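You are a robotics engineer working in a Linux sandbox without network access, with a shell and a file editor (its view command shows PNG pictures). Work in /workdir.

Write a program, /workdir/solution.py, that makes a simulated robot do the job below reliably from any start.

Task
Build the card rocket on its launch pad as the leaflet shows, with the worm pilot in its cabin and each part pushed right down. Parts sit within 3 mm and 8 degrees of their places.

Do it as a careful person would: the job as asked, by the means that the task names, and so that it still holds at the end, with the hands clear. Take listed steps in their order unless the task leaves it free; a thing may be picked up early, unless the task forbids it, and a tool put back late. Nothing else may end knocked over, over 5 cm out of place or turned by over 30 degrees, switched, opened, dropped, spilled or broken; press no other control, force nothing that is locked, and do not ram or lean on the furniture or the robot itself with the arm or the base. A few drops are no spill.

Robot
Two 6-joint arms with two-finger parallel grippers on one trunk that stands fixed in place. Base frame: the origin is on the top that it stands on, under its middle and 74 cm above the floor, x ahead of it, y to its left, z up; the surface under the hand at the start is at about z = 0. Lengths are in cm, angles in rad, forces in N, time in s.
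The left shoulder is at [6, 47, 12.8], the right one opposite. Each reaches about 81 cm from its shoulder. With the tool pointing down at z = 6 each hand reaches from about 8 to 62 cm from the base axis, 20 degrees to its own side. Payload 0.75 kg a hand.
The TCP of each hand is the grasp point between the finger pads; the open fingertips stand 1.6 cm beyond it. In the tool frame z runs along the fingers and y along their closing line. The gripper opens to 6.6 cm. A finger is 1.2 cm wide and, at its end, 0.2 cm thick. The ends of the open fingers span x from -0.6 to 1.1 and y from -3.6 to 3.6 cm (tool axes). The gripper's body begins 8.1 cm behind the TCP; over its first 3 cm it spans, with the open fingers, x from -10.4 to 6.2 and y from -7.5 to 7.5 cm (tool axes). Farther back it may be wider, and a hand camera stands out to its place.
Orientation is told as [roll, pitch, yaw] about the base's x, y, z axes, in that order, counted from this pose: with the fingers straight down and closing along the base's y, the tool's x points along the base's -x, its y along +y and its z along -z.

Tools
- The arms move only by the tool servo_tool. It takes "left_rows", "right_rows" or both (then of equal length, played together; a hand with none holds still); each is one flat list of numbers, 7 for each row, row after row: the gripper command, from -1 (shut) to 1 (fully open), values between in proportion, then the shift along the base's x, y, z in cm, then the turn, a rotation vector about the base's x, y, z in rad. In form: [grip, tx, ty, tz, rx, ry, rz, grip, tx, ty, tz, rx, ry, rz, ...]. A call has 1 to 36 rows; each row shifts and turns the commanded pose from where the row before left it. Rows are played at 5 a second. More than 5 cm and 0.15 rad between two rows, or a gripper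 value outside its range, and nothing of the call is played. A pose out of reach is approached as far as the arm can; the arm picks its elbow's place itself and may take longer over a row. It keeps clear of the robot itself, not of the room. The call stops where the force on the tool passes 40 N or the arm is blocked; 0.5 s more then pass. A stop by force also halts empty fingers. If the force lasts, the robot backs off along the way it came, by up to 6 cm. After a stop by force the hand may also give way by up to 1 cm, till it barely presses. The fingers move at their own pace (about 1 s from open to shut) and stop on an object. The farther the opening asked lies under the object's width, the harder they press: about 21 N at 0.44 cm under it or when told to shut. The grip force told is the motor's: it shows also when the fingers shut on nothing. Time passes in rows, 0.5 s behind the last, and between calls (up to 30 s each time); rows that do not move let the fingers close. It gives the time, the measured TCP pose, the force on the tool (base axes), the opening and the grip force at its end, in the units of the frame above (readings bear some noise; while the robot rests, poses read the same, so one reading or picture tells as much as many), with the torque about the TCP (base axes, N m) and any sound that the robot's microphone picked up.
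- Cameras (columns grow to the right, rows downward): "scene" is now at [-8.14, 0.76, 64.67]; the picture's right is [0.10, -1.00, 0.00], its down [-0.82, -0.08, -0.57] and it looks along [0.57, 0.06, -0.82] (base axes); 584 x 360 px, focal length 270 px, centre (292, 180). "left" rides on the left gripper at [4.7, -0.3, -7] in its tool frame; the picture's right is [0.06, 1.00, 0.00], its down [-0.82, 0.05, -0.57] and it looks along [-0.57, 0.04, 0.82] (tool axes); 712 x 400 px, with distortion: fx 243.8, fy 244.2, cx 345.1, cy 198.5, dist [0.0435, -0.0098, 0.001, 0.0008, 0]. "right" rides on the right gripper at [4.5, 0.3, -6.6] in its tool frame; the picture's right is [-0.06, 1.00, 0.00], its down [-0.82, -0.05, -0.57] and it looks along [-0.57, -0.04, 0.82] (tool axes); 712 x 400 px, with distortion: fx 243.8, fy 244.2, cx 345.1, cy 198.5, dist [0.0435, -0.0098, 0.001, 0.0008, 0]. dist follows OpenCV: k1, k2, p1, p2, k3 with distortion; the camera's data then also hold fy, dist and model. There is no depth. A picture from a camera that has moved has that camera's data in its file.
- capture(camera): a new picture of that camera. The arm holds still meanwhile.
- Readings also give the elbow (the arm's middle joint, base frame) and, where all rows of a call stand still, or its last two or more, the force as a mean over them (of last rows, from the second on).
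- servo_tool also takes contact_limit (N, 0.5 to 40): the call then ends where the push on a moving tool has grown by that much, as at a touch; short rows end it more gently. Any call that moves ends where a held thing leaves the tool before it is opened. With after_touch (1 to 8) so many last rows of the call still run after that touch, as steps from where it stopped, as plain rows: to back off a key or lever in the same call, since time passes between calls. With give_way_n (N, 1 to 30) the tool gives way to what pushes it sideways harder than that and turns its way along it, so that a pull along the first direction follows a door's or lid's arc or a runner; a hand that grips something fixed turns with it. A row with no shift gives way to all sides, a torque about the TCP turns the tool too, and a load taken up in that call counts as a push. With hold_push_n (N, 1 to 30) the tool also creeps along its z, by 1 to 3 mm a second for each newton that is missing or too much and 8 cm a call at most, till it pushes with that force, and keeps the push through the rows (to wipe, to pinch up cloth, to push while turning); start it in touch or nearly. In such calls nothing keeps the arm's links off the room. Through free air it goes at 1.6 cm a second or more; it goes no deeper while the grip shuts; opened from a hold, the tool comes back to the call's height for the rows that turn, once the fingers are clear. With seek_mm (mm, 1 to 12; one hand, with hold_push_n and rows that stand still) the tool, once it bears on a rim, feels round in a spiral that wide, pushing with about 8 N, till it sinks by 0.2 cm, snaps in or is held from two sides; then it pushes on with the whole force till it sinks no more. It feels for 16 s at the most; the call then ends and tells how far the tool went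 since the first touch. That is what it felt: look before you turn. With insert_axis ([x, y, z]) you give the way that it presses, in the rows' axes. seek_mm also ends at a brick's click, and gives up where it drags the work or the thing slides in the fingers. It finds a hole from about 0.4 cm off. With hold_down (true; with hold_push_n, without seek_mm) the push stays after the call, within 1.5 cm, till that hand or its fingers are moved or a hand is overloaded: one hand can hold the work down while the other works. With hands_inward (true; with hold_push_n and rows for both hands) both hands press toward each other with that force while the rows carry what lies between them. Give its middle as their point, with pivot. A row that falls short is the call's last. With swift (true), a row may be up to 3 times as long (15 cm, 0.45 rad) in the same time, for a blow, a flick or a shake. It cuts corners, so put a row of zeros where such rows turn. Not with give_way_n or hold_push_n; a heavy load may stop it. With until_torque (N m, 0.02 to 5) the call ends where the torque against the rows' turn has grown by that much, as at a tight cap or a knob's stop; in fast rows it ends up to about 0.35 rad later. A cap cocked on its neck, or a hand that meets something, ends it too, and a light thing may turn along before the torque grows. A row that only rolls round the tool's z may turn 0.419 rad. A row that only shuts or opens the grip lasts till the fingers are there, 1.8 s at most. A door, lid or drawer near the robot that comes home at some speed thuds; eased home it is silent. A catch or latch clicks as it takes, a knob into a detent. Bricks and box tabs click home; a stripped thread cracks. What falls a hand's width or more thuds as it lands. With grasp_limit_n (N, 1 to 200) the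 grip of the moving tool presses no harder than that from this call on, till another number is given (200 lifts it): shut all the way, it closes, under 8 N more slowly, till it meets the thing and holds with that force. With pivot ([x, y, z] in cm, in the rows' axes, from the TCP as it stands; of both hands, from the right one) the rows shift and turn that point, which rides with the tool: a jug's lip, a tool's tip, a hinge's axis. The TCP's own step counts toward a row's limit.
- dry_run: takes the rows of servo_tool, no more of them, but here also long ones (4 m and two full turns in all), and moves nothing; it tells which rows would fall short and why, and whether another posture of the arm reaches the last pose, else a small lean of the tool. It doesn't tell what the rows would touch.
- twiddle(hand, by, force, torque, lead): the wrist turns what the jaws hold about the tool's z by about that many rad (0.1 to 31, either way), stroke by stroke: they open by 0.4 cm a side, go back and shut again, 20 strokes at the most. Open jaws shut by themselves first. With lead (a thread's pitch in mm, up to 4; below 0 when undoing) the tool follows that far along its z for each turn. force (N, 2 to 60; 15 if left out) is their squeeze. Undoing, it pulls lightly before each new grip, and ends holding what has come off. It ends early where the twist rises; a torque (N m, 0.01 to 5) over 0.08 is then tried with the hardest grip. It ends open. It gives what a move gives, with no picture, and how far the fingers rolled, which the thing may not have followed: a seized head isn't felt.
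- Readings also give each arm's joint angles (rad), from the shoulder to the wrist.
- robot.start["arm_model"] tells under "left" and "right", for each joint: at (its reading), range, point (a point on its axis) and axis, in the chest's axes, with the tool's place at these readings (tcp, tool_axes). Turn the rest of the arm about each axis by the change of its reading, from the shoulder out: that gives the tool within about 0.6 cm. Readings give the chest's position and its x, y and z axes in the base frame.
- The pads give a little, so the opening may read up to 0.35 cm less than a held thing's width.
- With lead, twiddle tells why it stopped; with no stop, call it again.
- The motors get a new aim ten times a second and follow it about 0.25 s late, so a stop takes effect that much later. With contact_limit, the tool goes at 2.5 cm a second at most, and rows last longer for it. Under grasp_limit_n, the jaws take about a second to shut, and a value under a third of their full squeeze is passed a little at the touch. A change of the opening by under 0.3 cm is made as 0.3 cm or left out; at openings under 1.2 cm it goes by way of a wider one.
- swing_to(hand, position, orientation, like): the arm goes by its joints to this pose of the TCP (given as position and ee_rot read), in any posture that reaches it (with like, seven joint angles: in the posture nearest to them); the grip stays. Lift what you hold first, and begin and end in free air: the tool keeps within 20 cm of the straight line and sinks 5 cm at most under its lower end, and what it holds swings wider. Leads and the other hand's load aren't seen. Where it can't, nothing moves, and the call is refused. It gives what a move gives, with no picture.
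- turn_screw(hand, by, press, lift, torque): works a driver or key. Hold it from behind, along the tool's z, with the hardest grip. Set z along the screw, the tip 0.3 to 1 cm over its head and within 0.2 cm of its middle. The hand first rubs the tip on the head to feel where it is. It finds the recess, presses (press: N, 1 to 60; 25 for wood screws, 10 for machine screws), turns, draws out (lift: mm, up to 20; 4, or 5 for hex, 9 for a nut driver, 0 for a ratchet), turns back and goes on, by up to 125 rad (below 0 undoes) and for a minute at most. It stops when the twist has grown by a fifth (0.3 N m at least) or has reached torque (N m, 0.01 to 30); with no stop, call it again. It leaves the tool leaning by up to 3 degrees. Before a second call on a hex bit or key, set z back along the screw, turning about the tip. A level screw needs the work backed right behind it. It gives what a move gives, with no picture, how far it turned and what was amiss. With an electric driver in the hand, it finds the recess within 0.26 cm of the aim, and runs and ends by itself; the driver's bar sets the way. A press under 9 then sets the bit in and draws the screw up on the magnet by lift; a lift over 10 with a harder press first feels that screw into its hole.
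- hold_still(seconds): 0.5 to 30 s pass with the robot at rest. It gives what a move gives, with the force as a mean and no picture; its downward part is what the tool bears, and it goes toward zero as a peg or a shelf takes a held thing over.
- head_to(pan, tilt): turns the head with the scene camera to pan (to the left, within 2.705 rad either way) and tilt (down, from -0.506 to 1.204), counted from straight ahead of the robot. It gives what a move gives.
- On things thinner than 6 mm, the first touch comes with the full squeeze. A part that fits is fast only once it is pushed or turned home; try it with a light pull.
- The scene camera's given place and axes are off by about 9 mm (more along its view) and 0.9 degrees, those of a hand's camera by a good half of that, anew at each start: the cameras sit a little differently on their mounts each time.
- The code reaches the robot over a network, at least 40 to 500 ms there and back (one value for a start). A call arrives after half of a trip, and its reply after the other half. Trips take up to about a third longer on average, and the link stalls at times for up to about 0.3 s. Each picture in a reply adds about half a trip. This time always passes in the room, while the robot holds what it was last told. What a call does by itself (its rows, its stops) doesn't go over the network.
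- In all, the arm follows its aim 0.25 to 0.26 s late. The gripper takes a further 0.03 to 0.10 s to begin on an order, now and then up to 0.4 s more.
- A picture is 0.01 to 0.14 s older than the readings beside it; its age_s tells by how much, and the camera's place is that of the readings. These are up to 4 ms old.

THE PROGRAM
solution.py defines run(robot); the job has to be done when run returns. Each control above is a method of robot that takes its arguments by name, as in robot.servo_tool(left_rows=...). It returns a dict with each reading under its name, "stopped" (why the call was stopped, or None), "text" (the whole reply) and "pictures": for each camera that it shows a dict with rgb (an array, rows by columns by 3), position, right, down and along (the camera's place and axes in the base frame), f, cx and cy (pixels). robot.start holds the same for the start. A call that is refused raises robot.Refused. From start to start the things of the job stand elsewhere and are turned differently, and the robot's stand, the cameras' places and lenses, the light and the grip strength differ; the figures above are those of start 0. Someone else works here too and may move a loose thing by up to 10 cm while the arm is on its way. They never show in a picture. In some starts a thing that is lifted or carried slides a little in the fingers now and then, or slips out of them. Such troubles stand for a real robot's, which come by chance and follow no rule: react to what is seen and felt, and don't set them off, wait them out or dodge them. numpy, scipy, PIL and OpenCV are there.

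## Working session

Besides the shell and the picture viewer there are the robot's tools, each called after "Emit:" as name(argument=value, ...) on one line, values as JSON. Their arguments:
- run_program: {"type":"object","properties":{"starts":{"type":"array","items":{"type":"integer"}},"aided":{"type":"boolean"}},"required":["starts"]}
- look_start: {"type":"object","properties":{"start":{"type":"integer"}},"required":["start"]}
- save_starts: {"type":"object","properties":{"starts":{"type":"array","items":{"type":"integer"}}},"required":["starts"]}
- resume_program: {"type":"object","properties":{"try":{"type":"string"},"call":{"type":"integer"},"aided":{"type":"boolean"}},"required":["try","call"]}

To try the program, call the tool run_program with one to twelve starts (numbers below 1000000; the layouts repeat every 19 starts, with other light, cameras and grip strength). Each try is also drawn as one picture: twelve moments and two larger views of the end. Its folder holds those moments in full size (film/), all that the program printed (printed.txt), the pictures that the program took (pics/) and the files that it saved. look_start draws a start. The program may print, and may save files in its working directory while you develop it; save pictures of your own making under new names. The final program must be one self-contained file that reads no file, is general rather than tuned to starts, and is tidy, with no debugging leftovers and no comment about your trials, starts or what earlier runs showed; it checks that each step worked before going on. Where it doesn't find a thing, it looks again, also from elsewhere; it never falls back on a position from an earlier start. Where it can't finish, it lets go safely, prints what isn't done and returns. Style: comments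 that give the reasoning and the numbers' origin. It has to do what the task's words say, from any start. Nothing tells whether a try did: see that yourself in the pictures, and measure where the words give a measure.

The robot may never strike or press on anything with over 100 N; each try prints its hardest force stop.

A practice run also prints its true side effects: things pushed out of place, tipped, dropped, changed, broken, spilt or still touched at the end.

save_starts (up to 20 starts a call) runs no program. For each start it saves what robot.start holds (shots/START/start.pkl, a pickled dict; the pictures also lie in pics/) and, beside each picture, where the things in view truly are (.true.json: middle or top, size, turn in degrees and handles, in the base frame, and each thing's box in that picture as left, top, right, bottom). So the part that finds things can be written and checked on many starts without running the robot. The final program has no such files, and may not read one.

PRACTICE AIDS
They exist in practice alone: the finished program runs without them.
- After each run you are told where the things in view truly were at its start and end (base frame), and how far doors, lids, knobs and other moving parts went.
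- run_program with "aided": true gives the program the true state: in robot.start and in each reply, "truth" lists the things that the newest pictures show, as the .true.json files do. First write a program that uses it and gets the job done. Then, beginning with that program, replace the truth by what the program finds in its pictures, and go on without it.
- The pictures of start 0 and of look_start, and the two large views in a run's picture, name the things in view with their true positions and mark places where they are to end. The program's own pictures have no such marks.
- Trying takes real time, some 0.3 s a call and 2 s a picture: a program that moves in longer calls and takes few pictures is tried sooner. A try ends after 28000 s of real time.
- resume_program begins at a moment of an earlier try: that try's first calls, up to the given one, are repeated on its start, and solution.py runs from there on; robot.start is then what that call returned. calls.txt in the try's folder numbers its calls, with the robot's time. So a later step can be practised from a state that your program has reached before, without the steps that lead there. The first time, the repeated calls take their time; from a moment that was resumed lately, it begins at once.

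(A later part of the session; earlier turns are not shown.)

```bash
cd /workdir; sed -n 830,1250p solution.py
```

```text
    def fingers(self, T, shapes=FINGERS):
        return [(shape, T @ pose(at=side * self.opening / 2 * Y))
                for shape, side in zip(shapes, (1, -1))]

    def look(self):
        """A picture from the hand's camera, with the readings and the tool's pose for it."""
        view = View(self.robot.capture(camera=self.side)["pictures"][self.side],
                    self.first_view.white)
        view.read = self.solve(view.pose @ inverse(self.given_mount), self.read)
        view.tool = self.chain(view.read + self.offsets)[0]
        view.pose = view.tool @ self.mount
        view.fingers = self.fingers(inverse(self.mount))
        return view

    def play(self, commands, **options):
        """Send the command through true joint positions."""
        poses = [self.chain(q - self.offsets)[0] for q in [self.joints + self.lag] + commands]
        rows = []
        for A, B in zip(poses, poses[1:]):
            step = gap(A, B)
            count = math.ceil(max(length(step[:3]) / 4.9, length(step[3:]) / 0.148, 1))
            rows += [[float(self.grip)] + (step / count).tolist()] * count
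        for begin in range(0, len(rows), 36):
            flat = [value for row in rows[begin:begin + 36] for value in row]
            reply = self.robot.servo_tool(**{f"{self.side}_rows": flat}, **options)
            self.hear(reply)
            reason = reply["stopped"] or "out of reach" * ("out of reach" in reply["text"])
            if reason:
                self.lag = np.zeros(6)  # the robot has taken its command back to where it is
                # A part that the fingers only press on counts as held, and is meant to stay.
                if self.load or "left the tool" not in reason:
                    raise Trouble(f"the {self.side} arm stopped ({reason})")
                return self.play(commands[-1:], **options)
        self.lag = commands[-1] - self.joints

    def follow(self, path):
        """Go through joint positions, leading each joint by its trail."""
        self.lag = lead = np.clip(self.lag, -TRAIL, TRAIL)
        commands = []
        for before, q in zip([self.joints] + path, path):
            step = q - before
            lead = lead + (np.sign(step) * TRAIL - lead) * np.minimum(np.abs(step) / 0.001, 1)
            commands.append(q + lead)
        self.play(commands)
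        self.lag = lead                 # what it misses by beyond that is sag, and stays

    @staticmethod
    def sweep(stops):
        """Joint positions on straight lines between stops, about 3 cm of the tool's way apart."""
        path = []
        for a, b in zip(stops, stops[1:]):
            count = math.ceil(max(np.abs((b - a) / [0.06, 0.06, 0.08, 0.12, 0.12, 0.13]).max(), 1))
            path += list(np.linspace(a, b, count + 1)[1:]) + [b]    # a pause keeps the corner
        return path[:-1]

    def move(self, goal, pace=1.5):
        """Take the tool along a straight line, by `pace` cm a row."""
        start, path = self.tool, [self.joints]
        step = gap(start, goal)
        count = math.ceil(max(length(step[:3]) / pace, length(step[3:]) / 0.08, 1))
        for k in range(1, count + 1):
            path.append(self.solve(between(start, goal, k / count), path[-1]))
            if path[-1] is None:
                raise Trouble(f"the {self.side} arm cannot reach that far")
        self.follow(path[1:])

    def steer(self, shifts, turns=0 * Z, point=PINCH):
        """Shift the command, and turn it about a point. Sideways the tool follows to 0.5 mm."""
        T, slopes = self.chain(self.joints)
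        shifts, turns = np.atleast_2d(shifts, turns)
        steps = np.hstack([shifts - np.cross(turns, T[:3, :3] @ point), turns])
        self.play(list(self.joints + self.lag + np.linalg.solve(slopes, steps.T).T))

    def miss(self, goal, point):
        return apply(goal, point) - apply(self.tool, point)

    def settle(self, goal, within, point=PINCH):
        """Bring a point of the tool down on its goal, never up: the shoulder has 2 cm of slack."""
        self.move(shifted(goal, np.clip(-self.miss(goal, point)[2], 0.25, 0.8) * Z), 0.6)
        for _ in range(10):
            miss = self.miss(goal, point)
            miss[2] = np.clip(miss[2], -0.3, 0)
            if length(miss * [1, 1, 0.4]) < within:
                break
            self.steer(miss)

    def wiggle(self, along, across, twist):
        """Once round a small ellipse, twisting to and fro, so that what has caught slips in."""
        angles = np.linspace(0, 2 * math.pi, 13)[:, None]
        self.steer(np.vstack([np.sin(angles) * along + np.cos(angles) * across, 0 * Z]),
                   np.vstack([np.sin(2 * angles) * twist * Z, 0 * Z]))

    def push_down(self, goal, point, guided, wiggle=None, firm=3):
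        """Go down till a goal is reached or `firm` steps have been blocked, then ease off.

        Below the height `guided` the work itself leads the tool, so it is hardly steered.
        """
        blocks, easy, miss = 0, self.lag, self.miss(goal, point)
        wiggles = [wiggle] * 2 if wiggle else []
        for _ in range(40):
            # A push of 10 N bends the wrist by 2 degrees, which would wedge a tube. Tilts under
            # 0.012 are left alone, as the joints move in steps of half that.
            tilt = gap(self.tool, goal)[3:] * [1, 1, 0]
            self.steer((1.0 if -miss[2] > guided else 0.3) * miss * [1, 1, 0] - 0.3 * Z,
                       0.7 * tilt * (length(tilt) > 0.012), point)
            before, miss = miss, self.miss(goal, point)
            # The joints stick for some steps in free air too, but then the force reads under
            # 5 N. Each step against something solid adds about 3 N.
            force, sank = self.force[2], miss[2] - before[2] > 0.08
            blocked = force >= (9 if sank else 5)
            blocks = blocks + 1 if blocked else 0 if sank else blocks
            if force < 5:
                easy = self.lag
            if miss[2] > (-0.15 if blocks else 0.2) or blocks >= firm or force > 5 + 3.5 * firm:
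                break
            if blocked and wiggles:
                self.wiggle(*wiggles.pop())
        self.play([self.joints + easy])

    def set_opening(self, width, **options):
        self.grip = np.clip(2 * width / FULL_OPENING - 1, -1, 1)
        self.play([self.joints + self.lag] * 3, **options)


# ---------------------------------------------------------------- the room

LIMB = 4.0      # half the forearm's thickness, with its motors
WALL = -58.0    # the wall on the right stands at y = -60 or beyond; the elbow is 2 cm thicker


def box(T, low, high):
    """A solid: the pose of its middle, its half sizes, and whether it is round about its z."""
    low, high = np.array(low, float), np.array(high, float)
    return T @ pose(at=(low + high) / 2), (high - low) / 2, False


def hand_solids(tool):
    open_fingers = [([-2.5, -6.5, -8], [2.5, 6.5, -2]), ([-1.5, -5, -2], [1.5, 5, 1.6])]
    return [box(tool, *corners) for corners in HAND_BOXES + open_fingers]


def clearance(points, solids):
    """The least distance from points to solids (below zero inside them)."""
    least = np.inf
    for T, half, is_round in solids:
        p = np.abs((points - T[:3, 3]) @ T[:3, :3])
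        beyond = (np.column_stack([np.hypot(p[:, 0], p[:, 1]), p[:, 2]]) - half[1:] if is_round
                  else p - half)
        outside = np.sqrt((np.maximum(beyond, 0) ** 2).sum(1))
        least = min(least, (outside + np.minimum(beyond.max(1), 0)).min())
    return least


class Room:
    """What is known of the table, and moving the arms without touching any of it."""

    def __init__(self, robot):
        self.robot = robot
        self.arms = [Arm(robot, side) for side in ("left", "right")]
        self.board = None               # the pose of the board: its mat, racks and leaflet
        self.pad, self.parts = make_pad(), make_parts()
        self.built = []                 # the parts that sit on the pad

    def other(self, arm):
        return self.arms[arm is self.arms[0]]

    def holder(self, thing):
        return next((arm for arm in self.arms if arm.load and arm.load[0] is thing), None)

    def things(self, without=()):
        """The pad and the parts, as far as they are known and not in a hand."""
        return [thing for thing in [self.pad] + self.parts
                if thing.pose is not None and not self.holder(thing) and thing not in without]

    def on_rocket(self, place):
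        return length((place - self.pad.pose)[:2, 3]) < 3

    def ground(self):
        solids = [box(pose(), [-200, -200, -10], [200, 200, 0])]
        if self.board is not None:
            solids.append(box(self.board, np.r_[-MAT_HALF, 0], np.r_[MAT_HALF, MAT_TOP]))
        return solids

    def fixtures(self):
        """The wall, the leaflet, the racks, and the robot's pole and bases with its own margin."""
        solids = [box(pose(), [-200, -200, 0], [200, WALL, 200]),
                  (pose(at=[-2, 0, 30]), np.array([6.0, 6.0, 30.0]), True)]
        solids += [(pose(at=arm.shoulder * [1, 1, 0]), np.array([9.5, 9.5, 19.0]), True)
                   for arm in self.arms]
        if self.board is not None:
            solids += [box(self.board @ LEAFLET, [0, -21, 0], [8, 21, 29.7])]
            solids += [box(self.board @ T, [-0.85, -5.5, 0], [0.85, 5.5, 2.3]) for T in RACKS]
        return solids

    def obstacles(self, without=()):
        return self.fixtures() + [thing.solid() for thing in self.things(without)]

    def floor(self, points, under=None):
        """The height of what a thing at these places stands on."""
        height = MAT_TOP * (np.abs(apply(inverse(self.board), points)[..., :2]) < MAT_HALF).all(-1)
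        if under is not self.pad and self.pad.pose is not None:
            on_pad = np.abs(apply(inverse(self.pad.pose), points)[..., :2]) < self.pad.half[:2]
            height = np.where(on_pad.all(-1), MAT_TOP + PAD_HEIGHT, height)
        return height

    def room_for(self, arm, more=()):
        """A function that tells how much room the arm and its load have in a posture."""
        points = hand_points(arm.opening)
        if arm.load:
            part, held = arm.load
            points = np.concatenate([points, apply(held, part.plain.points[::3])])
        solids = self.ground() + self.obstacles() + self.other(arm).solids() + list(more)
        return lambda joints: arm.room(joints, points, solids)

    def route(self, arm, goal):
        """Joint positions on a free way to a posture, or None."""
        room, start = self.room_for(arm), arm.joints
        ends = [(arm.chain(q)[0][:3, 3], room(q)) for q in (start, goal)]

        def free(joints):
            # Two centimetres cover the sag and the corners cut; near tight ends less must do.
            at = arm.chain(joints)[0][:3, 3]
            needed = min([2.0] + [had - 0.2 + 0.2 * length(at - end) for end, had in ends])
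            return arm.leeway(joints) > min(arm.leeway(start), 0) and room(joints) > needed
        # The straight way first, then ever wider detours. Most lead upward: by the shoulder, or,
        # as that may bring the elbow to the wall, by the elbow.
        chance = np.random.default_rng(0)
        lifts = [0, -0.3, -0.25, 0, 0, 0], [0, 0.1, -0.5, 0, 0, 0]
        for lift, size in itertools.product(lifts, np.linspace(0, 1, 300)):
            detours = size * chance.normal(lift, [0.3, 0.3, 0.4, 0, 0.2, 0], (2, 6))
            stops = [start + detours[0], goal + detours[1]] if size else []
            if all(map(free, stops)):
                path = arm.sweep([start] + stops + [goal])
                if all(map(free, path[:-1])):
                    return path
        return None

    def go(self, arm, joints):
        path = None if joints is None else self.route(arm, joints)
        if path is None:
            raise Trouble(f"no free way for the {arm.side} arm")
        arm.follow(path)

    def park(self, arm):
        if np.abs(arm.parked - arm.joints).max() > 0.1:
            self.go(arm, arm.parked)

    def aim(self, arm, target, distance, yaw, lean, roll=0.0, margin=2.0, more=(), facing=None):
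        """Point the arm's camera at a target, from as near the wished side as is free.

        With `facing`, it should look along that line, one way or the other. False if it cannot.
        """
        room = self.room_for(arm, more)
        in_the_way = self.obstacles() + self.other(arm).solids() + list(more)
        # The fingers leave the picture free up to 0.45 rad from the tool's z; aim at the middle.
        sight, options = np.array([-math.sin(0.25), 0, math.cos(0.25)]), []
        for farther, aside, tilt in itertools.product(
                (0, 3, 7, 11), np.arange(-10, 11) * 0.2, np.arange(-5, 3) * 0.15):
            T = tool_pose([0, 0, 0], yaw + aside, min(lean + tilt, 1.0), roll)
            T = shifted(T, target - apply(T, arm.mount[:3, 3] + (distance + farther) * sight))
            cost = length([farther / 12, aside, tilt / 0.6])
            if facing is not None:
                cost += 5 * max(0.65 - abs(facing @ T[:3, :3] @ sight), 0)
            options.append((cost, T))
        for _, T in sorted(options, key=first):
            joints = arm.posture(T)
            line = target - np.arange(6, distance, 1.5)[:, None] * (T[:3, :3] @ sight)
            if joints is not None and clearance(line, in_the_way) > 1 and room(joints) > margin:
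                path = self.route(arm, joints)
                if path:
                    arm.follow(path)
                    return True
        return False


# ---------------------------------------------------------------- finding things

SEEN = 0.6                      # the share of its outline that shows that a thing is there
AGREEMENT = loose(0.2, 0.007)   # of two camera poses, after the calibration


class Survey(Room):
    """Calibrates the arms and cameras on the pad, and finds the things."""

    def __init__(self, robot):
        super().__init__(robot)
        self.head_error = pose()        # the head camera's true pose in its given one

    def look_round(self):
        for arm in self.arms:
            self.park(arm)
        view = View(self.robot.capture(camera="scene")["pictures"]["scene"])
        view.pose = view.pose @ self.head_error
        return view

    def overviews(self):
        """Pictures of the table: the head's, then the hands', which see behind things."""
        yield self.look_round()
        for (x, y), arm in itertools.product([(0, 5), (-8, 25), (-28, 18)], self.arms):
            spot = apply(self.board, [x, math.copysign(y, arm.shoulder[1]), 0])
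            self.park(self.other(arm))
            if self.aim(arm, spot, 28, arm.azimuth(spot), 0.4, margin=4):
                yield arm.look()

    def bodies(self, without=()):
        """All that is known and can hide something."""
        return [Body(FITTINGS, self.board)] + [Body(thing.plain, thing.pose)
                                               for thing in self.things(without)]

    def find_board(self, view):
        """The mat is the largest green patch. The leaflet hides its far edge."""
        green = cv2.morphologyEx((view.likeness[MAT] > 0.5).astype(np.uint8), cv2.MORPH_CLOSE,
                                 np.ones((3, 3)))
        count, labels, stats, _ = cv2.connectedComponentsWithStats(green)
        if count < 2:
            raise Trouble("the board is not in sight")
        pixels = np.argwhere(labels == 1 + stats[1:, cv2.CC_STAT_AREA].argmax())[:, ::-1]
        rays, eye = view.rays(pixels) @ view.pose[:3, :3].T, view.pose[:3, 3]
        points = eye + rays * (MAT_TOP - eye[2]) / rays[:, 2:]
        yaw = wrap(math.radians(cv2.minAreaRect(points[:, :2].astype(np.float32))[2]), math.pi / 2)
        low, high = np.percentile(points @ turn(yaw * Z), [0.5, 99.5], axis=0)
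        T = pose(turn(yaw * Z)) @ pose(at=[low[0] + MAT_HALF[0], (low[1] + high[1]) / 2, 0])
        mat = Body(MAT_SHAPE, T, loose(2.0, 0, yaw=0.05, rise=0))
        fit = Fit([view], [mat], [Body(FITTINGS, T, carrier=mat)], reaches=(8, 6, 5, 4))
        self.board = fit.pose(mat)

    def likely_spots(self, thing, view):
        """The free places on the table where the view shows most of a thing's colour."""
        like = np.clip(5 * view.likeness[thing.paint] - 4, 0, 1)
        if thing.paint == WHITE:        # so is the table, but it is plain
            grey = view.rgb.mean(2)
            like = like * np.clip(np.abs(grey - cv2.GaussianBlur(grey, (0, 0), 2)) / 12, 0, 1)
        grid = np.stack(np.meshgrid(np.arange(-3, 62.0), np.arange(-45, 46.0), 0), -1)[:, :, 0]
        grid[..., 2] = self.floor(grid, thing) + min(thing.half[2], 2.4)
        seen = apply(inverse(view.pose), grid)
        heat = cv2.remap(cv2.GaussianBlur(like, (0, 0), 1.5), view.project(seen).astype(np.float32),
                         None, cv2.INTER_LINEAR) * (seen[..., 2] > 5)
        # What is known already may have the same colour: the leaflet's drawings above all.
        lit = heat > 0.02
        known = [(body.shape, inverse(view.pose) @ body.pose) for body in self.bodies([thing])]
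        depth, paint = cast(known + view.fingers, seen[lit] / seen[lit][:, 2:])
        heat[lit] *= (depth > seen[lit][:, 2]) & (paint != thing.paint)
        heat = cv2.GaussianBlur(heat, (0, 0), 0.5 * thing.half[0])
        peaks = (heat == cv2.dilate(heat, np.ones((7, 7)))) & (heat > max(0.03, 0.3 * heat.max()))
        return grid[peaks][np.argsort(-heat[peaks])][:6]

    def stood(self, thing, R, ray_from, ray_to):
        """The pose at which a thing so turned rests with its middle on a ray."""
        rise = -((thing.plain.points - thing.middle) @ R[2]).min()
        centre = ray_to
        for _ in range(2):
            share = (self.floor(centre, thing) + rise - ray_from[2]) / (ray_to[2] - ray_from[2])
            centre = ray_from + share * (ray_to - ray_from)
        return pose(R, centre - R @ thing.middle)

    def refit(self, thing, T, views, reaches=(8, 5, 3, 2, 2)):
        """Fit a thing that rests near a pose: the share of its outline found, and its pose."""
        if thing is self.pad:
            spread = loose(1.0, 0, yaw=0.1, rise=0)
        else:
            spread = loose(0.5, 0.15, yaw=0 if thing.round else 0.1)
        body = Body(thing.plain, T, spread)
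        fit = Fit(views, [body], self.bodies([thing]), reaches, spacing=2.0)
        share = min(fit.found(body, view) for view in views)
        for view in views:
            view.pose = fit.pose(view)
        return share, fit.pose(body)

    def search_at(self, thing, view, spot):
        """Try each way of resting near a spot: the share found and the pose of the best."""
        hiding, eye, tries = self.bodies([thing]), view.pose[:3, 3], []
        for R in thing.attitudes(heading(self.board[:, 0])):
            T, merit = slide_over(view, thing.plain, self.stood(thing, R, eye, spot), hiding, 3)
            tries.append((merit, self.stood(thing, R, eye, apply(T, thing.middle))))
        reach = round(2 + 0.5 * view.focal[0] / length(spot - eye))     # half a centimetre
        # Far off, several ways look alike; upright is the likeliest.
        tries.sort(key=lambda entry: -entry[0] - 0.15 * (tilt_of(entry[1]) < 0.1))
        return max((self.refit(thing, T, [view], (reach, 3, 2, 2)) for _, T in tries[:5]),
                   key=lambda entry: entry[0] + 0.2 / reach * math.cos(tilt_of(entry[1])))

    def could_be(self, thing, T):
        """Whether a pose is free for a thing: not inside another, nor in or behind the leaflet."""
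        taken = [other.solid() for other in self.things([thing]) if other not in self.built]
        leaflet = box(self.board @ LEAFLET, [-1, -21, -2], [30, 21, 40])
        return clearance(apply(T, [thing.middle]), taken + self.fixtures() + [leaflet]) > 0

    def unhidden(self, thing, T, view):
        """The share of a thing's outline that other things leave in sight."""
        body = Body(thing.plain, T)
        shown, whole = (len(Fit([view], [body], hiding, reaches=(2,)).hits(body))
                        for hiding in (self.bodies([thing]), ()))
        return shown / max(whole, 1)

    def search(self, thing, view):
        """The poses at which a view may show a thing, the likeliest first."""
        # Nothing else has the pilot's green, but its edges hardly show on the mat.
        finds, needed = [], 0.2 if thing.paint == GREEN else 0.5
        for rank, spot in enumerate(self.likely_spots(thing, view)):
            share, T = self.search_at(thing, view, spot)
            share *= min(1, 1.5 * self.unhidden(thing, T, view))    # a sliver fits any edge
            if share > needed and self.could_be(thing, T):
                finds.append((share - 0.03 * rank, T))
        return [T for _, T in sorted(finds, key=first, reverse=True)]

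    def gone(self, thing, view):
        if thing.pose is None:
            return True
        share, T = self.refit(thing, thing.pose, [view], (3, 2, 2))
        # The head camera places the pad to 2 mm, the small parts to 5 mm.
        limit = 0.5 if thing is self.pad else 1.0
        return share < SEEN or length(apply(T, thing.middle) - thing.centre) > limit

    def update(self, view):
        """See where the pad and the loose parts are now; somebody may have moved them."""
        if self.gone(self.pad, view):
            self.find_pad(view)
        lost = {part: part.pose for part in self.parts[len(self.built):]
                if not self.holder(part) and self.gone(part, view)}
        for part in lost:
            part.pose = None
        # The cabin comes last, as it is the likeliest to be mistaken. What shows nowhere may
```

```bash
cd /workdir; sed -n 1250,1600p solution.py
```

```text
        # The cabin comes last, as it is the likeliest to be mistaken. What shows nowhere may
        # just be hidden, so the arms go on keeping clear of its place.
        for part in sorted(lost, key=lambda part: part.paint == WHITE):
            part.pose = next(iter(self.search(part, view)), lost[part])

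    def move_pad(self, T):
        """The pad stands at a new place on the mat, and the rocket with it."""
        yaw = heading(T[:, 0])
        if self.pad.pose is not None:
            before = heading(self.pad.pose[:, 0])
            yaw = before + wrap(yaw - before, self.pad.period)
        T = pose(turn(yaw * Z), [T[0, 3], T[1, 3], MAT_TOP])
        for part in self.built:
            part.pose = T @ inverse(self.pad.pose) @ part.pose
        self.pad.pose = T

    def find_pad(self, head_view):
        for view in itertools.chain([head_view], self.overviews()):
            for T in self.search(self.pad, view):
                return self.move_pad(T)
        raise Trouble("the launch pad is not in sight")

    @staticmethod
    def fit_fingers(arm):
        """Where the camera sits on the hand, from the fingers: it is off by up to 2 cm."""
        view, fits = arm.first_view, []
        bodies = [Body(*finger) for finger in arm.fingers(pose(), FINGER_ENDS)]
        view.spread = loose(0.4, 0.01, rise=0.8)
        for along in (-1.6, -0.8, 0, 0.8, 1.6):
            view.pose = arm.given_mount @ pose(at=along * Z)
            fit = Fit([view], bodies, reaches=(16, 12, 8, 5, 3, 2))
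            fits.append((np.mean([fit.found(body) for body in bodies]), fit.pose(view), fit.normal))
        share, mount, normal = max(fits, key=first)
        if share < 0.4:
            mount, normal = arm.given_mount, np.eye(6)
        return (gap(pose(), inverse(arm.given_mount) @ mount),
                np.linalg.cholesky(normal).T / view.spread)

    def sight_pad(self, view):
        """The pad's pose in a hand camera's view, or None."""
        hiding, tries = self.bodies([self.pad]), []
        # Before the calibration it shows up to 4 cm and 0.09 rad from where it is expected.
        for reach, yaw in itertools.product((3, 5), (0, -0.04, 0.04, -0.08, 0.08)):
            T = slide_over(view, self.pad.plain, turned(self.pad.pose, yaw * Z), hiding, reach)[0]
            body = Body(self.pad.plain, T, loose(1.0, 0.05))
            fit = Fit([view], [body], hiding, reaches=(12, 8, 5, 3, 2, 2))
            tries.append((fit.found(body), fit.pose(body)))
            if tries[-1][0] > 0.8:
                break
        share, T = max(tries, key=first)
        return inverse(view.pose) @ T if share > SEEN else None

    @staticmethod
    def ripple(view, seen):
        """How much the pad's top changes in brightness along its x and y: least with the grain."""
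        side = np.r_[np.arange(-6.5, -1, 0.25), np.arange(1, 6.5, 0.25)]     # beside the slots
        grid = np.stack(np.meshgrid(side, side, PAD_HEIGHT), -1)[:, :, 0]
        here, *beside = (view.colours(view.project(apply(seen, grid + step))).mean(2)
                         for step in (0 * X, 0.3 * X, 0.3 * Y))
        return np.median(np.abs(np.array(beside) - here), axis=(1, 2))

    def adjust(self, sightings, mounts):
        """Find the joint offsets, camera mounts and pad pose that explain the sightings best."""
        before = self.pad.pose

        def misses(x):
            for arm, values in zip(self.arms, x[3:].reshape(2, 12)):
                arm.offsets, arm.mount_error = values[:6].copy(), values[6:].copy()
            self.pad.pose = before @ pose(turn(x[2] * Z), [x[0], x[1], 0])
            return np.array([gap(arm.chain(read + arm.offsets)[0] @ arm.mount @ seen,
                                 self.pad.pose) for arm, read, seen in sightings])

        def residuals(x):
            # Sightings repeat to about 0.7 mm and 0.004 rad; offsets are a few degrees at most.
            return np.concatenate(
                [(misses(x) / np.repeat([0.07, 0.004], 3)).ravel()]
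                + [np.r_[arm.offsets / 0.04, 0.5 * sureness @ (arm.mount_error - mount)]
                   for arm, (mount, sureness) in zip(self.arms, mounts)])
        x = np.concatenate([np.zeros(3)] + [np.r_[a.offsets, a.mount_error] for a in self.arms])
        left = misses(least_squares(residuals, x, loss="soft_l1", x_scale="jac", max_nfev=12).x)
        # All else was placed by the head camera as the pad was, so it moves along.
        change = self.pad.pose @ inverse(before)
        self.board = change @ self.board
        for part in self.things([self.pad]):
            part.pose = change @ part.pose
        return left

    def calibrate_arms(self, mounts):
        """The joints read off by fixed angles. Views of the pad from all round tell them.

        Returns how much the pad's top ripples along its x and y in these views.
        """
        sightings, ripple = [], np.zeros(2)
        for arm in self.arms:
            for k, (distance, yaw, lean, roll) in enumerate([
                    (32, 0, 0.4, 0), (26, 0.7, 0.3, 0.25), (28, 0.3, 0.85, -0.1),
                    (22, -0.3, 0.7, 0.3), (24, -0.8, 0.3, -0.25), (21, 0, 0.1, 0),
                    (34, 0.1, 0.6, -0.35)]):
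                top = apply(self.pad.pose, PAD_HEIGHT * Z)
                # Till the first views are in, the hand may be 5 cm from where it seems to be.
                if not self.aim(arm, top, distance, arm.azimuth(top) + yaw, lean, roll,
                                margin=max(6 - 2 * k, 3)):
                    continue
                view = arm.look()
                seen = self.sight_pad(view)
                if seen is not None:
                    sightings.append((arm, view.read, seen))
                    ripple += self.ripple(view, seen)
                    misses = self.adjust(sightings, mounts)
            self.park(arm)
            if sum(entry[0] is arm for entry in sightings) < 6:
                raise Trouble("the launch pad was not where it had been seen")
        if np.abs(misses[:, :3]).max() > 0.4:
            raise Trouble("the views of the launch pad do not agree")
        return ripple

    def calibrate_head(self, view, change):
        """Set the head camera right by the pad, whose place the hands have changed."""
        given = view.pose
        view.pose, view.spread = change @ given, loose(1.5, 0.02, rise=3.0)
        pad, mat = Body(self.pad.plain, self.pad.pose), Body(MAT_SHAPE, self.board)
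        mat.spread = loose(1.0, 0, yaw=0.03, rise=0)
        hiding = [Body(FITTINGS, self.board, carrier=mat)] + self.bodies([self.pad])[1:]
        fit = Fit([view], [pad, mat], hiding, reaches=(6, 4, 4, 3, 3, 2, 2), spacing=2.0)
        self.head_error, self.board = inverse(given) @ fit.pose(view), fit.pose(mat)

    def orient_pad(self, ripple):
        """As in the leaflet, the red card follows the grain (x) and the pilot faces us (y)."""
        T = turned(self.pad.pose, math.pi / 2 * (ripple[0] > ripple[1]) * Z)
        self.pad.pose = turned(T, math.pi * (T[0, 1] > 0) * Z)

    def prepare(self):
        """Find the board and the things on it, and calibrate both arms and all three cameras."""
        mounts = [self.fit_fingers(arm) for arm in self.arms]
        for arm, (mount, _) in zip(self.arms, mounts):
            arm.offsets, arm.mount_error = np.zeros(6), mount
        self.head_error, self.pad.pose = pose(), None
        view = self.look_round()
        self.find_board(view)
        self.update(view)
        pad_seen = self.pad.pose
        ripple = self.calibrate_arms(mounts)
        self.calibrate_head(view, self.pad.pose @ inverse(pad_seen))
        if self.gone(self.pad, self.look_round()):
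            raise Trouble("the launch pad was moved while the hands looked at it")
        self.orient_pad(ripple)

    @staticmethod
    def spin(part, T, views, hiding):
        """Turn a round part about its axis till its slits, windows or eyes are where they show."""
        paints = sorted([part.paint, WHITE if part.faced else ANY])

        def merit(angle):
            body = Body(part.shape, T @ pose(turn(angle * Z)))
            fit = Fit(views, [body], hiding, reaches=(2,), spacing=1.5)
            return sum((outline.weight[(np.sort(outline.paints) == paints).all(1)] - 0.2).sum()
                       for outline in fit.outlines)
        angles = np.arange(0, part.period, min(0.15, part.period / 16))
        merits = np.array([merit(angle) for angle in angles])
        return T @ pose(turn(angles[merits.argmax()] * Z))

    def inspect(self, part):
        """Look at a part closely from two sides. False if it is not where it was seen."""
        T, views, hiding = part.pose, [], self.bodies([part])
        arm = min(self.arms, key=lambda arm: length(arm.shoulder - part.centre))
        self.park(self.other(arm))
        arm.set_opening(FULL_OPENING)
        # From the robot's side first, where the cards in their racks show their faces.
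        side = math.copysign(1, arm.shoulder[1])
        for distance, yaw, lean in ((20, 0.8 * side, 0.5), (17, -0.4 * side * part.round, 0.3)):
            spot = apply(T, part.middle)
            if not self.aim(arm, spot, distance, arm.azimuth(spot) + yaw, lean):
                return False
            views.append(arm.look())
            if len(views) == 2:
                views[0].spread = AGREEMENT
                share, T = self.refit(part, T, views)
            else:
                # It most likely rests on the table; if not, it may be as it was last seen.
                tries = [] if self.on_rocket(T) else [self.search_at(part, views[0], spot)]
                T = slide_over(views[0], part.plain, T, hiding, 1.5)[0]
                share, T = max(tries + [self.refit(part, T, views)],
                               key=lambda entry: min(entry[0], 0.75))
            # Many things in the room are white or grey, so those parts must match better.
            if share < (0.65 if part.paint in (WHITE, GREY) else 0.5) or not self.could_be(part, T):
                return False
        if part.marked:
            T = self.spin(part, T, views, hiding)
        # The pilot's face may have been turned away, so it gets a look from where it seems to be.
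        if part.faced and tilt_of(T) < 0.5 and self.aim(arm, spot, 14, heading(-T[:, 0]), 0.3):
            views[1].spread = AGREEMENT
            views.append(arm.look())
            T = self.spin(part, self.refit(part, T, views)[1], views, hiding)
        part.pose, part.views = T, views
        return True

    def whereabouts(self, part):
        """Poses at which a part may be: as last seen, fallen into place, as seen from elsewhere."""
        if part.pose is not None:
            yield part.pose
        if part.tried:
            yield self.pad.pose @ part.seat
        for view in self.overviews():
            part.pose = None
            yield from self.search(part, view)[:2]

    def locate(self, part):
        """Find a part's exact pose."""
        for part.pose in self.whereabouts(part):
            if self.inspect(part):
                return
        part.pose = None
        raise Trouble(f"the {part.name} is not in sight")


# ---------------------------------------------------------------- choosing grasps

BACK_OFF = 6.0          # along the fingers: their tips are then clear of the tallest part
MOST_EFFORT = 1.8       # at both ends of a way together: two leans of about 50 degrees


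def opening_for(part):
    return min(part.width + 2.2, FULL_OPENING)


def effort(arm, T):
    """How awkward poses are; the best points down, a little outward, on a bent arm."""
    x, y, z, at = np.moveaxis(T[..., :3, :], -1, 0)
    stretch = np.linalg.norm(at + T[..., :3, :3] @ arm.wrist - arm.shoulder, axis=-1)
    out = unit((at - arm.shoulder) * [1, 1, 0])
    cost = (((z - unit(0.2 * out - Z)) ** 2).sum(-1) + 0.06 * (1 + (x * out).sum(-1)) ** 2
            + 2 * y[..., 2] ** 2 + np.maximum(stretch - 54, 0) ** 2 / 100)
    possible = (z[..., 2] < -0.5) & (np.abs(y[..., 2]) < 0.4) & (16 < stretch) & (stretch < 58.5)
    return np.where(possible, cost, np.inf)


class Planner(Survey):
    """Chooses the arm and the grasp with which a part goes from where it is to a place."""

    def grasps(self, part, start):
        """Poses of the tool in a part's frame: across it, and pitched about the closing line."""
        if part.round:
            # One of them closes level, however the part is tilted.
            yaws, offsets = heading(start[2, :3]) + np.arange(24) * math.pi / 12, [0]
        else:
            # The second card is held beside its middle, for the fingers to pass the first.
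            yaws, offsets = [0, math.pi], [-2.0, 2.0] if self.built else [0]
        pitched = [tool_pose([0, 0, 0], 0, pitch) @ pose(at=-PINCH)
                   for pitch in np.arange(-31, 32) * 0.1]
        return np.concatenate([pose(turn(yaw * Z), offset * X + part.pinch * Z) @ pitched
                               for yaw in yaws for offset in offsets])

    def seats(self, part):
        """The poses in which a part is right down in its place."""
        return spins(self.pad.pose @ part.seat, part.period or math.pi / 6)

    def rise(self, part, place):
        """How far a part must be lifted from a place to be clear of all that is there."""
        if not self.on_rocket(place):
            return 3.0
        tops = [built.seat[2, 3] + 2 * built.half[2] for built in self.built]
        return max([PAD_HEIGHT] + tops) - part.seat[2, 3] + 2.0

    def tightness(self, arm, part, place, grasp):
        """How little room the open hand has at a place, backed off from it and lifted from it."""
        T, points, joints, room = place @ grasp, hand_points(opening_for(part)), None, np.inf
        rocket = self.built if self.on_rocket(place) else []
        other = self.other(arm)
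        solids = self.obstacles([part] + rocket) + other.solids(other.parked)
        for U in (T, T @ pose(at=-BACK_OFF * Z), shifted(T, self.rise(part, place) * Z)):
            joints = arm.posture(U, joints)
            if joints is None:
                return np.inf
            # Brushing the table does no harm, and the hand sees its height well.
            room = min(room, arm.room(joints, points, solids),
                       clearance(apply(U, points), self.ground()) + 0.5)
        # At the rocket the hand knows its place best, so it may come closer.
        points = apply(T, np.concatenate([points, hand_points(part.width)]))
        room = min(room, 3 * clearance(points, [built.solid() for built in rocket]))
        return max(2 - room, 0) ** 2 / 4 if room > 0.5 else np.inf

    def options(self, arm, part, places, start):
        """The effort, grasp and index of the place for each way that an arm may manage."""
        if start is None:
            grasps, costs = inverse(arm.load[1])[None], np.zeros(1)
        else:
            grasps = self.grasps(part, start)
            costs = effort(arm, start @ grasps)
        usable = costs < np.inf
        if part.faced and self.on_rocket(places[0]):
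            # Only with its face to the hand's camera can the pilot's turn be measured well.
            usable &= grasps[:, 0, 0] > (0.7 if start is None else 0.85)
        grasps = grasps[usable]
        costs = costs[usable, None] + effort(arm, np.array(places) @ grasps[:, None])
        for grasp, row in zip(grasps, costs):
            # A way that has been tried in vain gives way to others.
            worn = start is not None and sum(
                used is arm and length(gap(T, start @ grasp)[3:]) < 0.3 for used, T in part.tried)
            for k in np.flatnonzero(row < MOST_EFFORT):
                yield row[k] + 0.2 * worn, grasp, k

    def plan(self, part, places, start=None, onward=None, known=None):
        """The cost, arm, grasp and place of the best way to one of some places, or None.

        `onward` tells what it costs to go on from each place; `known` keeps the tightness of the
        tool's poses from one plan to the next.
        """
        holder = self.holder(part) if start is None else None
        start = part.pose if start is None and not holder else start
        onward, known = onward or [0] * len(places), {} if known is None else known
        options = [(cost + onward[k], arm, grasp, places[k])
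                   for arm in ([holder] if holder else self.arms)
                   for cost, grasp, k in self.options(arm, part, places, start)]
        best = (np.inf,)
        for cost, arm, grasp, place in sorted(options, key=first):
            if cost >= best[0]:
                break
            ends = {(arm, np.rint(50 * end @ grasp).astype(int).tobytes()): end
                    for end in ([place] if holder else [start, place])}
            for key in sorted(ends, key=lambda key: key not in known):
                if key not in known and cost < best[0]:
                    known[key] = self.tightness(arm, part, ends[key], grasp)
                cost += known.get(key, 0)
            best = min(best, (cost, arm, grasp, place), key=first)
        return best if best[1:] else None

    def rests(self, part, now, tilt):
        """Poses with a tilt, in all directions, at the free spots on the mat and before it."""
        spots = apply(self.board, [(x, y, 0) for x in (-31, -21, -15, -9, -3)
                                   for y in range(-18, 19, 6)])
        solids = self.obstacles([part])
        # The diameter that is level now stays so, as the fingers close along it.
        R = turn(-max(tilt, 1e-4) * Y) @ turn(-heading(now[2, :3]) * Z)
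        return [self.stood(part, T[:3, :3] @ R, spot + Z, spot) for spot in spots
                if clearance([spot + 2 * Z], solids) > length(part.half) + 1.5
                for T in spins(pose(), math.pi / 6)]

    def detour(self, part):
        """The best plan to put a part aside so that it can be taken anew, or None."""
        if not part.round:
            return None if part.rack is None else self.plan(part, spins(part.rack, math.pi))
        holder = self.holder(part)
        now = holder.tool @ holder.load[1] if holder else part.pose
        # Two leans of the hand make up a right angle. The lying cone is then still 18 degrees
        # from upright, and rights itself; it would topple at 38.
        standing = self.rests(part, now, (part.lying - math.pi / 2) * (tilt_of(now) > 1))
        # What lies the wrong way round cannot be stood up in one go; it is first laid down anew.
        lying = self.rests(part, now, part.lying)
        goals, onward, known = self.seats(part), None, {}
        for places in filter(None, (standing, lying)):
            onward = [(self.plan(part, goals, T, onward, known) or [np.inf])[0] for T in places]
```

```bash
cd /workdir; sed -n 1600,1920p solution.py
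```

```text
            onward = [(self.plan(part, goals, T, onward, known) or [np.inf])[0] for T in places]
            plan, goals = self.plan(part, places, None, onward, known), places
            if plan:
                return plan
        return self.plan(part, standing + lying) if holder and standing else None


# ---------------------------------------------------------------- building

LIGHT_GRIP = 10         # holds every round part, and does not squash the card tubes
FIRM_GRIP = 200         # for the cards: held by their faces they take no harm, but swing easily


class Builder(Planner):
    """Takes each part, brings it over the rocket and pushes it home."""

    @staticmethod
    def feel_load(arm):
        if arm.opening < 0.1:           # a card reads 0.2
            part, arm.load = arm.load[0], None
            part.pose = None
            raise Trouble(f"the {part.name} has slipped out of the fingers")

    @staticmethod
    def slid(held):
        """Where a load may be: as it was, or slid or swung between the fingers."""
        return [turned(shifted(held, along * Z), pitch * Y, PINCH)
                for along, pitch in [(0, 0), (0.6, 0), (0, 0.25), (0, -0.25), (-0.6, 0)]]

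    def check_load(self, arm):
        """See how a part sits in the fingers."""
        self.feel_load(arm)
        part, held = arm.load
        if not part.round:
            return                      # its own camera sees a card edge on
        view, tries = arm.look(), []
        for T in self.slid(held):
            body = Body(part.shape, view.tool @ T, loose(0.3, 0.12, yaw=0.1 * part.marked))
            fit = Fit([view], [body], reaches=(12, 8, 5, 3, 2, 2))
            tries.append((fit.found(body), inverse(view.tool) @ fit.pose(body)))
            if tries[-1][0] > 0.7:
                break
        share, now = max(tries, key=first)
        if share > 0.4:
            arm.load = part, now

    def pick(self, arm, part, grasp):
        part.tried.append((arm, part.pose @ grasp))
        self.park(self.other(arm))
        arm.set_opening(opening_for(part))
        joints = arm.posture(part.pose @ grasp)
        self.go(arm, arm.posture(part.pose @ grasp @ pose(at=-BACK_OFF * Z), joints))
        # A last look, in this arm's own reckoning: the part may have been moved meanwhile.
        view = arm.look()
        for earlier in part.views:
            earlier.spread = AGREEMENT
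        body = Body(part.shape, part.pose,
                    loose(0.3, 0.05, yaw=0.1 * (part.marked or not part.round)))
        fit = Fit([view] + part.views, [body], self.bodies([part]), spacing=2.0)
        if fit.found(body, view) < 0.4:
            raise Trouble(f"the {part.name} is no longer where it was")
        part.pose, part.views = fit.pose(body), []
        if part.rack is None:
            part.rack = part.pose
        take = part.pose @ grasp
        arm.move(take @ pose(at=-2 * Z))
        arm.settle(take, 0.08)
        arm.set_opening(0, grasp_limit_n=LIGHT_GRIP if part.round else FIRM_GRIP)
        if not max(part.width - 0.6, 0.1) < arm.opening < part.width + 0.4:
            arm.set_opening(opening_for(part))
            raise Trouble(f"the fingers did not get the {part.name}")
        # The fingers centre what they shut on, and turn a card square to them.
        held = inverse(arm.tool) @ part.pose
        held = turned(held, gap(held, inverse(grasp))[3:] * [1, 0, not part.round], PINCH)
        arm.load, arm.attempts = (part, shifted(held, -apply(held, part.pinch * Z)[1] * Y)), 0
        arm.move(shifted(arm.tool, self.rise(part, part.pose) * Z), 0.6)
        self.check_load(arm)

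    @staticmethod
    def let_go(arm):
        part, held = arm.load
        part.pose, arm.load = arm.tool @ held, None
        arm.set_opening(opening_for(part))
        arm.move(arm.tool @ pose(at=-BACK_OFF * Z), 1.0)

    def set_aside(self, part):
        """Put a part down on the table so that it can be taken anew."""
        plan = self.detour(part)
        if not plan:
            raise Trouble(f"the {part.name} cannot be turned the right way")
        _, arm, grasp, place = plan
        if not arm.load:
            self.pick(arm, part, grasp)
        self.park(self.other(arm))
        self.go(arm, arm.posture(shifted(place, 3 * Z) @ grasp))
        self.check_load(arm)
        goal = place @ inverse(arm.load[1])
        arm.settle(shifted(goal, (0.6 if part.round else 1.5) * Z), 0.1)   # the racks are 1.1 deep
        arm.push_down(goal, PINCH, 0.3)
        self.let_go(arm)

    def bring(self, arm, put):
        """Carry the load over the rocket, with the other hand's camera watching from the side."""
        part, watcher = arm.load[0], self.other(arm)
        seat = self.pad.pose @ part.seat
        joint = apply(seat, (min(part.touch, 3) + 1) * Z)
        self.park(watcher)
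        self.go(arm, arm.posture(shifted(put, self.rise(part, seat) * Z)))
        self.check_load(arm)
        watcher.set_opening(FULL_OPENING)
        # It looks along the closing line, which is across the carrying hand's own line of sight.
        if not self.aim(watcher, joint, 18, watcher.azimuth(joint), 0.85,
                        more=arm.solids(arm.posture(put, arm.joints)), facing=put[:3, 1]):
            raise Trouble(f"the {watcher.side} camera cannot get a view of the rocket")

    def pair_of_views(self, arm):
        own, side = arm.look(), self.other(arm).look()
        side.spread = AGREEMENT
        return own, side

    def measure(self, arm, views, part, guesses):
        """Fit the rocket, and a part near one of some poses, in both hands' pictures.

        Returns the part's pose, and that of its seat with the least turn, as this arm reckons.
        """
        hiding = [Body(FITTINGS, self.board), Body(HAND, views[0].tool)]
        hiding += [Body(*finger) for finger in arm.fingers(views[0].tool)]
        pad = Body(self.pad.plain, self.pad.pose, loose(0.3, 0.005, yaw=0.02))
        rocket = [pad] + [Body(built.shape, built.pose, carrier=pad) for built in self.built]
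        top, tries = rocket[-1], []
        if self.built:
            top.spread = loose(0.06, 0.005)
        for T in guesses:
            body = Body(part.shape, T, loose(0.3, 0.08, yaw=0.08 * bool(part.period)),
                        carrier=None if arm.load else pad)
            # A card can swing in its own plane, but the fingers or the slot keep it in that plane.
            if not part.round:
                body.spread[[1, 3, 5]] = (0.3, 0.015, 0.015) if arm.load else (0.01, 0.003, 0.003)
            fit = Fit(views, rocket + [body], hiding, reaches=(10, 6, 4, 2, 2))
            tries.append((fit.found(body), fit, body))
            if min(fit.found(body, view) for view in views) > 0.7:
                break
        share, fit, body = max(tries, key=first)
        if max(fit.found(pad), fit.found(top)) < 0.5:
            raise Trouble("the rocket is no longer where it was")
        if arm.load and fit.found(top) < 0.25 and len(fit.hits(top)) > 60:
            raise Trouble(f"the {self.built.pop().name} has come off the rocket")
        if share < 0.4:
            raise Trouble(f"the {part.name} cannot be made out over the rocket")
        seat = fit.pose(pad) @ part.seat
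        if self.built and self.built[-1].round:
            seat[:2, 3] = apply(fit.pose(top), self.built[-1].middle)[:2]
        self.move_pad(fit.pose(pad))
        return fit.pose(body), part.nearest(seat, fit.pose(body))

    def take_aim(self, arm):
        """The tool's pose that puts its load in its seat, from a look at both."""
        self.feel_load(arm)
        part, held = arm.load
        views = self.pair_of_views(arm)
        guesses = [views[0].tool @ T for T in self.slid(held)]
        guesses += [shifted(guesses[0], rise * Z) for rise in (0.7, 1.4)]   # if it has caught
        now, seat = self.measure(arm, views, part, guesses)
        arm.load = part, inverse(views[0].tool) @ now
        return seat @ inverse(arm.load[1])

    def insert(self, arm, put):
        """Line the load up over the rocket and push it home; if it catches, lift and aim anew."""
        part = arm.load[0]
        arm.attempts += 1
        self.bring(arm, put)
        x, y, _ = (self.pad.pose @ part.seat)[:3, :3].T
        # A card catches at the slot's ends; the slit tube unless it is square to the cards.
        wiggle = 0.25 * x, 0.25 * y, 0.04 * (part.paint == BLUE)
        if not part.round:
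            wiggle = 0.45 * x, 0, 0
        catch, pushes, pushed = part.touch, 0, False
        for looks in range(14):
            goal = self.take_aim(arm)
            foot = arm.load[1][:3, 3]
            miss, askew = arm.miss(goal, foot), length(gap(arm.tool, goal)[3:])
            height = -miss[2]
            if pushed:
                # Past the lead-in, what is still high is better pressed than held.
                entered = height < min(part.touch - 0.5, 0.6) and (part.round or pushes > 2)
                if askew < 0.08 and (height < 0.2 or entered):
                    return self.let_go(arm)
                catch, pushed = min(height + 0.6, part.touch), False
                if part.round or askew > 0.08:
                    catch = part.touch
                arm.move(shifted(arm.tool, (catch + 1.1 - height) * Z), 0.6)
            # The lead-ins are 2 mm wide; steering takes out what is left of that.
            elif height > catch + 1.4 or length(miss[:2]) > 0.15 or askew > 0.025 + 0.004 * looks:
                arm.settle(shifted(goal, (catch + 0.8) * Z), 0.06, foot)
            else:
                # The orange card only passes the red one at first; they lock at 2.4.
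                arm.push_down(goal, foot, min(part.touch - 0.3, 2.1), wiggle)
                pushes, pushed = pushes + 1, True
        raise Trouble(f"the {part.name} does not go in")

    def misfit(self, arm, part):
        """How a part that was let go is off its place: its middle's shift, its tilt and turn."""
        home = part.nearest(self.pad.pose @ part.seat, part.pose)
        guesses = [home, part.pose] + [shifted(home, share * part.touch * Z) for share in (0.5, 1)]
        part.pose, seat = self.measure(arm, self.pair_of_views(arm), part, guesses)
        off = inverse(seat) @ part.pose
        spun = heading(off[:, 0])
        return apply(off, part.middle) - part.middle, tilt_of(off), abs(spun)

    def press(self, arm, part, firm):
        """Press on a round part with the fingertips, parted so that they centre on its top."""
        top, room = apply(part.pose, 2 * part.half[2] * Z), self.room_for(arm)
        poses = [tool_pose([0, 0, 0], yaw, lean) for yaw in np.arange(24) * math.pi / 12
                 for lean in np.arange(-2, 7) * 0.1]
        poses = [shifted(T, top - apply(T, PINCH)) for T in poses]
        for T in sorted(poses, key=lambda T: effort(arm, T) + 0.1 * length(gap(T, arm.tool)[3:])):
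            joints = arm.posture(T @ pose(at=-4 * Z))
            if joints is not None and arm.posture(T, joints) is not None and room(joints) > 1.5:
                break
        else:
            raise Trouble(f"no room to press the {part.name} down")
        arm.set_opening(min(1.25 * part.half[0], 3.0))
        self.go(arm, joints)
        arm.settle(shifted(T, 0.8 * Z), 0.1)
        # They bear 1 cm inside a tube, and 2 cm below the cone's tip.
        arm.push_down(shifted(T, -3 * Z), PINCH, 2.5, firm=firm)
        # Left as they are, they would be wedged there and take the part along.
        arm.set_opening(2.0 if part.hollow else FULL_OPENING)
        arm.move(shifted(T, Z), 0.6)
        arm.move(T @ pose(at=-3 * Z))
        arm.set_opening(FULL_OPENING)

    def seat(self, arm, part):
        """See that a part is right down and square; press it if it is not."""
        shift, tilt, spun = self.misfit(arm, part)
        for firm in (5, 8):
            # A tilt low in the rocket moves the cone's middle by 2 to 3 mm for each degree.
            down = shift[2] < 0.1 and (tilt < 0.018 or part.faced)
            entered = shift[2] < part.touch - 0.3 and tilt < 0.1 and spun < 0.1
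            if part.round and entered and not down:
                self.press(arm, part, firm)
                shift, tilt, spun = self.misfit(arm, part)
        # 3 mm and 8 degrees are allowed; the rest is for the error of measuring.
        if length(shift) > 0.26 or tilt > 0.08 or spun > 0.1:
            raise Trouble(f"the {part.name} does not sit right")
        part.pose = part.nearest(self.pad.pose @ part.seat, part.pose)
        self.built.append(part)

    def advance(self):
        """Put the next part on the rocket, or at least get it into a pose from which that works."""
        part = self.parts[len(self.built)]
        for arm in self.arms:
            if arm.load and (arm.load[0] is not part or arm.attempts > 1):
                self.set_aside(arm.load[0])
        self.update(self.look_round())
        if not self.holder(part):
            self.locate(part)
        plan = self.plan(part, self.seats(part))
        if not plan:
            return self.set_aside(part)
        _, arm, grasp, place = plan
        if not arm.load:
            self.pick(arm, part, grasp)
        self.insert(arm, place @ grasp)
        self.seat(arm, part)

    def withdraw(self, arm):
        """After trouble, get clear: with a load straight up, without one back along the fingers."""
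        arm.play([arm.joints + arm.lag] * 3)
        if arm.load:
            self.attempt(self.feel_load, arm)
        room = self.room_for(arm)
        for _ in range(5):
            goal = shifted(arm.tool, 2 * (Z if arm.load else -arm.tool[:3, 2]))
            joints, now = arm.solve(goal, arm.joints), room(arm.joints)
            if now > 1.5 or joints is None or room(joints) < now - 0.2:
                return
            arm.move(goal, 0.7)

    def attempt(self, step, *args):
        try:
            step(*args)
        except (Trouble, self.robot.Refused) as trouble:
            print(f"Setback: {trouble}.")
            return False
        return True

    def get_clear(self):
        for arm in self.arms:
            self.attempt(self.withdraw, arm)

    def build(self):
        for pan in (0.3, -0.3, 0.0):
            if self.attempt(self.prepare):
                break
            self.get_clear()
            self.robot.head_to(pan=pan, tilt=0.95)
        else:
            return
        best, rounds = 0, 0
        while len(self.built) < len(self.parts) and rounds < 8:
            if not self.attempt(self.advance):
                self.get_clear()
            best, rounds = (len(self.built), 0) if len(self.built) > best else (best, rounds + 1)

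    def finish(self):
        """Put down whatever is still held, take the hands away and tell what is left."""
        for arm in self.arms:
            if arm.load:
                self.attempt(self.set_aside, arm.load[0])
        for arm in self.arms:
            self.attempt(self.park, arm)
        missing = [part.name for part in self.parts[len(self.built):]]
        print(f"Not in place: {', '.join(missing)}." if missing else "The rocket is built.")


def run(robot):
    builder = Builder(robot)
    builder.build()
    builder.finish()
```

```bash
cd /workdir/dev; cat t84.py; timeout 200 python3 t84.py 220 1 2>&1 | tail -30
```

```text
from mc import *
seed,k=int(sys.argv[1]),int(sys.argv[2]); S=layout(seed)
S.built=S.parts[:k]
for p in S.built: p.pose=S.pad.pose@p.seat
p=S.parts[k]; print('board',S.board[:2,3],heading(S.board[:,0]),'in board',apply(inverse(S.board),p.centre),'pad',apply(inverse(S.board),S.pad.pose[:3,3]))
for arm in S.arms:
    for name,place in [('take',p.pose),('put',S.seats(p)[0])]:
        G=S.grasps(p,place); e=effort(arm,place@G); o=np.argsort(e); o=o[e[o]<1.8]; t=np.array([S.tightness(arm,p,place,G[i]) for i in o]); ok=t<np.inf
        print(arm.side,name,len(o),ok.sum(),np.sort((e[o]+t)[ok])[:5])
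board [45.1    0.589] -0.05945155034829696 in board [-21.   -8.    3.6] pad [-11.847  -6.236   0.9  ]
left take 44 0 []
left put 35 17 [0.166 0.215 0.254 0.266 0.297]
right take 71 0 []
right put 70 46 [0.042 0.048 0.052 0.053 0.056]
```

```bash
cd /workdir/dev; cat t85.py; timeout 200 python3 t85.py 220 2>&1 | head -20; timeout 100 python3 t85.py 208 2>&1 | head -30
```

```text
from mc import *
S=layout(int(sys.argv[1])); np.set_printoptions(precision=2)
def L(*a):
    if a[0] in('plan','aside'): print(*[round(x,2) if isinstance(x,float) else x for x in a],'| from',S.parts[len(S.built)].centre,S.parts[len(S.built)].pose[:3,2],flush=True)
kit.LOG=L
class T(list):
    def append(s,t): print('TROUBLE',t)
S.troubles=T(); print('board',S.board[:2,3],heading(S.board[:,0]),'pad',S.pad.pose[:2,3],heading(S.pad.pose[:,0])); S.build()
board [45.1   0.59] -0.05945155034829696 pad [32.9  -4.93] 1.5113447764465997
plan red fin card right 0.06 put [ 0.02  0.29 -0.96] [-0.06 -0.95 -0.3 ] at [32.9  -4.93  3.  ] | from [24.61  9.82  3.6 ] [0. 0. 1.]
TROUBLE the orange fin card cannot be turned the right way@advance>set_aside>set_aside
TROUBLE the orange fin card cannot be turned the right way@advance>set_aside>set_aside
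TROUBLE the orange fin card cannot be turned the right way@advance>set_aside>set_aside
TROUBLE the orange fin card cannot be turned the right way@advance>set_aside>set_aside
TROUBLE the orange fin card cannot be turned the right way@advance>set_aside>set_aside
TROUBLE the orange fin card cannot be turned the right way@advance>set_aside>set_aside
TROUBLE the orange fin card cannot be turned the right way@advance>set_aside>set_aside
TROUBLE the orange fin card cannot be turned the right way@advance>set_aside>set_aside
board [35.8  -3.47] 0.08094134605427426 pad [28.33 -4.08] 1.6517376728491708
plan red fin card left 0.01 put [ 0.02 -0.2  -0.98] [-0.08  0.98 -0.2 ] at [28.33 -4.08  3.  ] | from [14.22  2.8   3.6 ] [0. 0. 1.]
plan orange fin card right 0.05 put [ 0.1   0.01 -1.  ] [-0.99 -0.08 -0.1 ] at [28.33 -4.08  3.  ] | from [ 15.52 -13.15   3.6 ] [0. 0. 1.]
plan slit tube left 0.01 put [ 0.07 -0.19 -0.98] [-0.33  0.92 -0.2 ] at [28.33 -4.08  4.8 ] | from [31.19 20.42  3.6 ] [0. 0. 1.]
plan cabin deck right 0.5 put [ 0.06  0.08 -1.  ] [-0.64 -0.76 -0.1 ] at [28.33 -4.08 10.6 ] | from [ 37.57 -17.95   2.65] [0. 0. 1.]
plan worm pilot right 0.26 put [ 0.  0. -1.] [-0.9   0.43  0.  ] at [28.33 -4.08 13.  ] | from [ 17.25 -29.53   2.49] [0. 0. 1.]
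plan cabin tube left 1.22 put [ 0.3  -0.72 -0.62] [-0.24  0.57 -0.78] at [28.33 -4.08 13.  ] | from [ 3.98 15.65  2.4 ] [-0.99 -0.14  0.  ]
TROUBLE no free way for the left arm@advance>insert>bring
plan cabin tube left 0.48 put [ 0.3  -0.72 -0.62] [-0.24  0.57 -0.78] at [28.33 -4.08 13.  ] | from [ 3.98 15.65  2.4 ] [-0.99 -0.14  0.  ]
plan nose cone right 0.23 put [ 0.06  0.08 -1.  ] [-0.64 -0.76 -0.1 ] at [28.33 -4.08 18.2 ] | from [ 39.98 -25.56   4.2 ] [0. 0. 1.]
```

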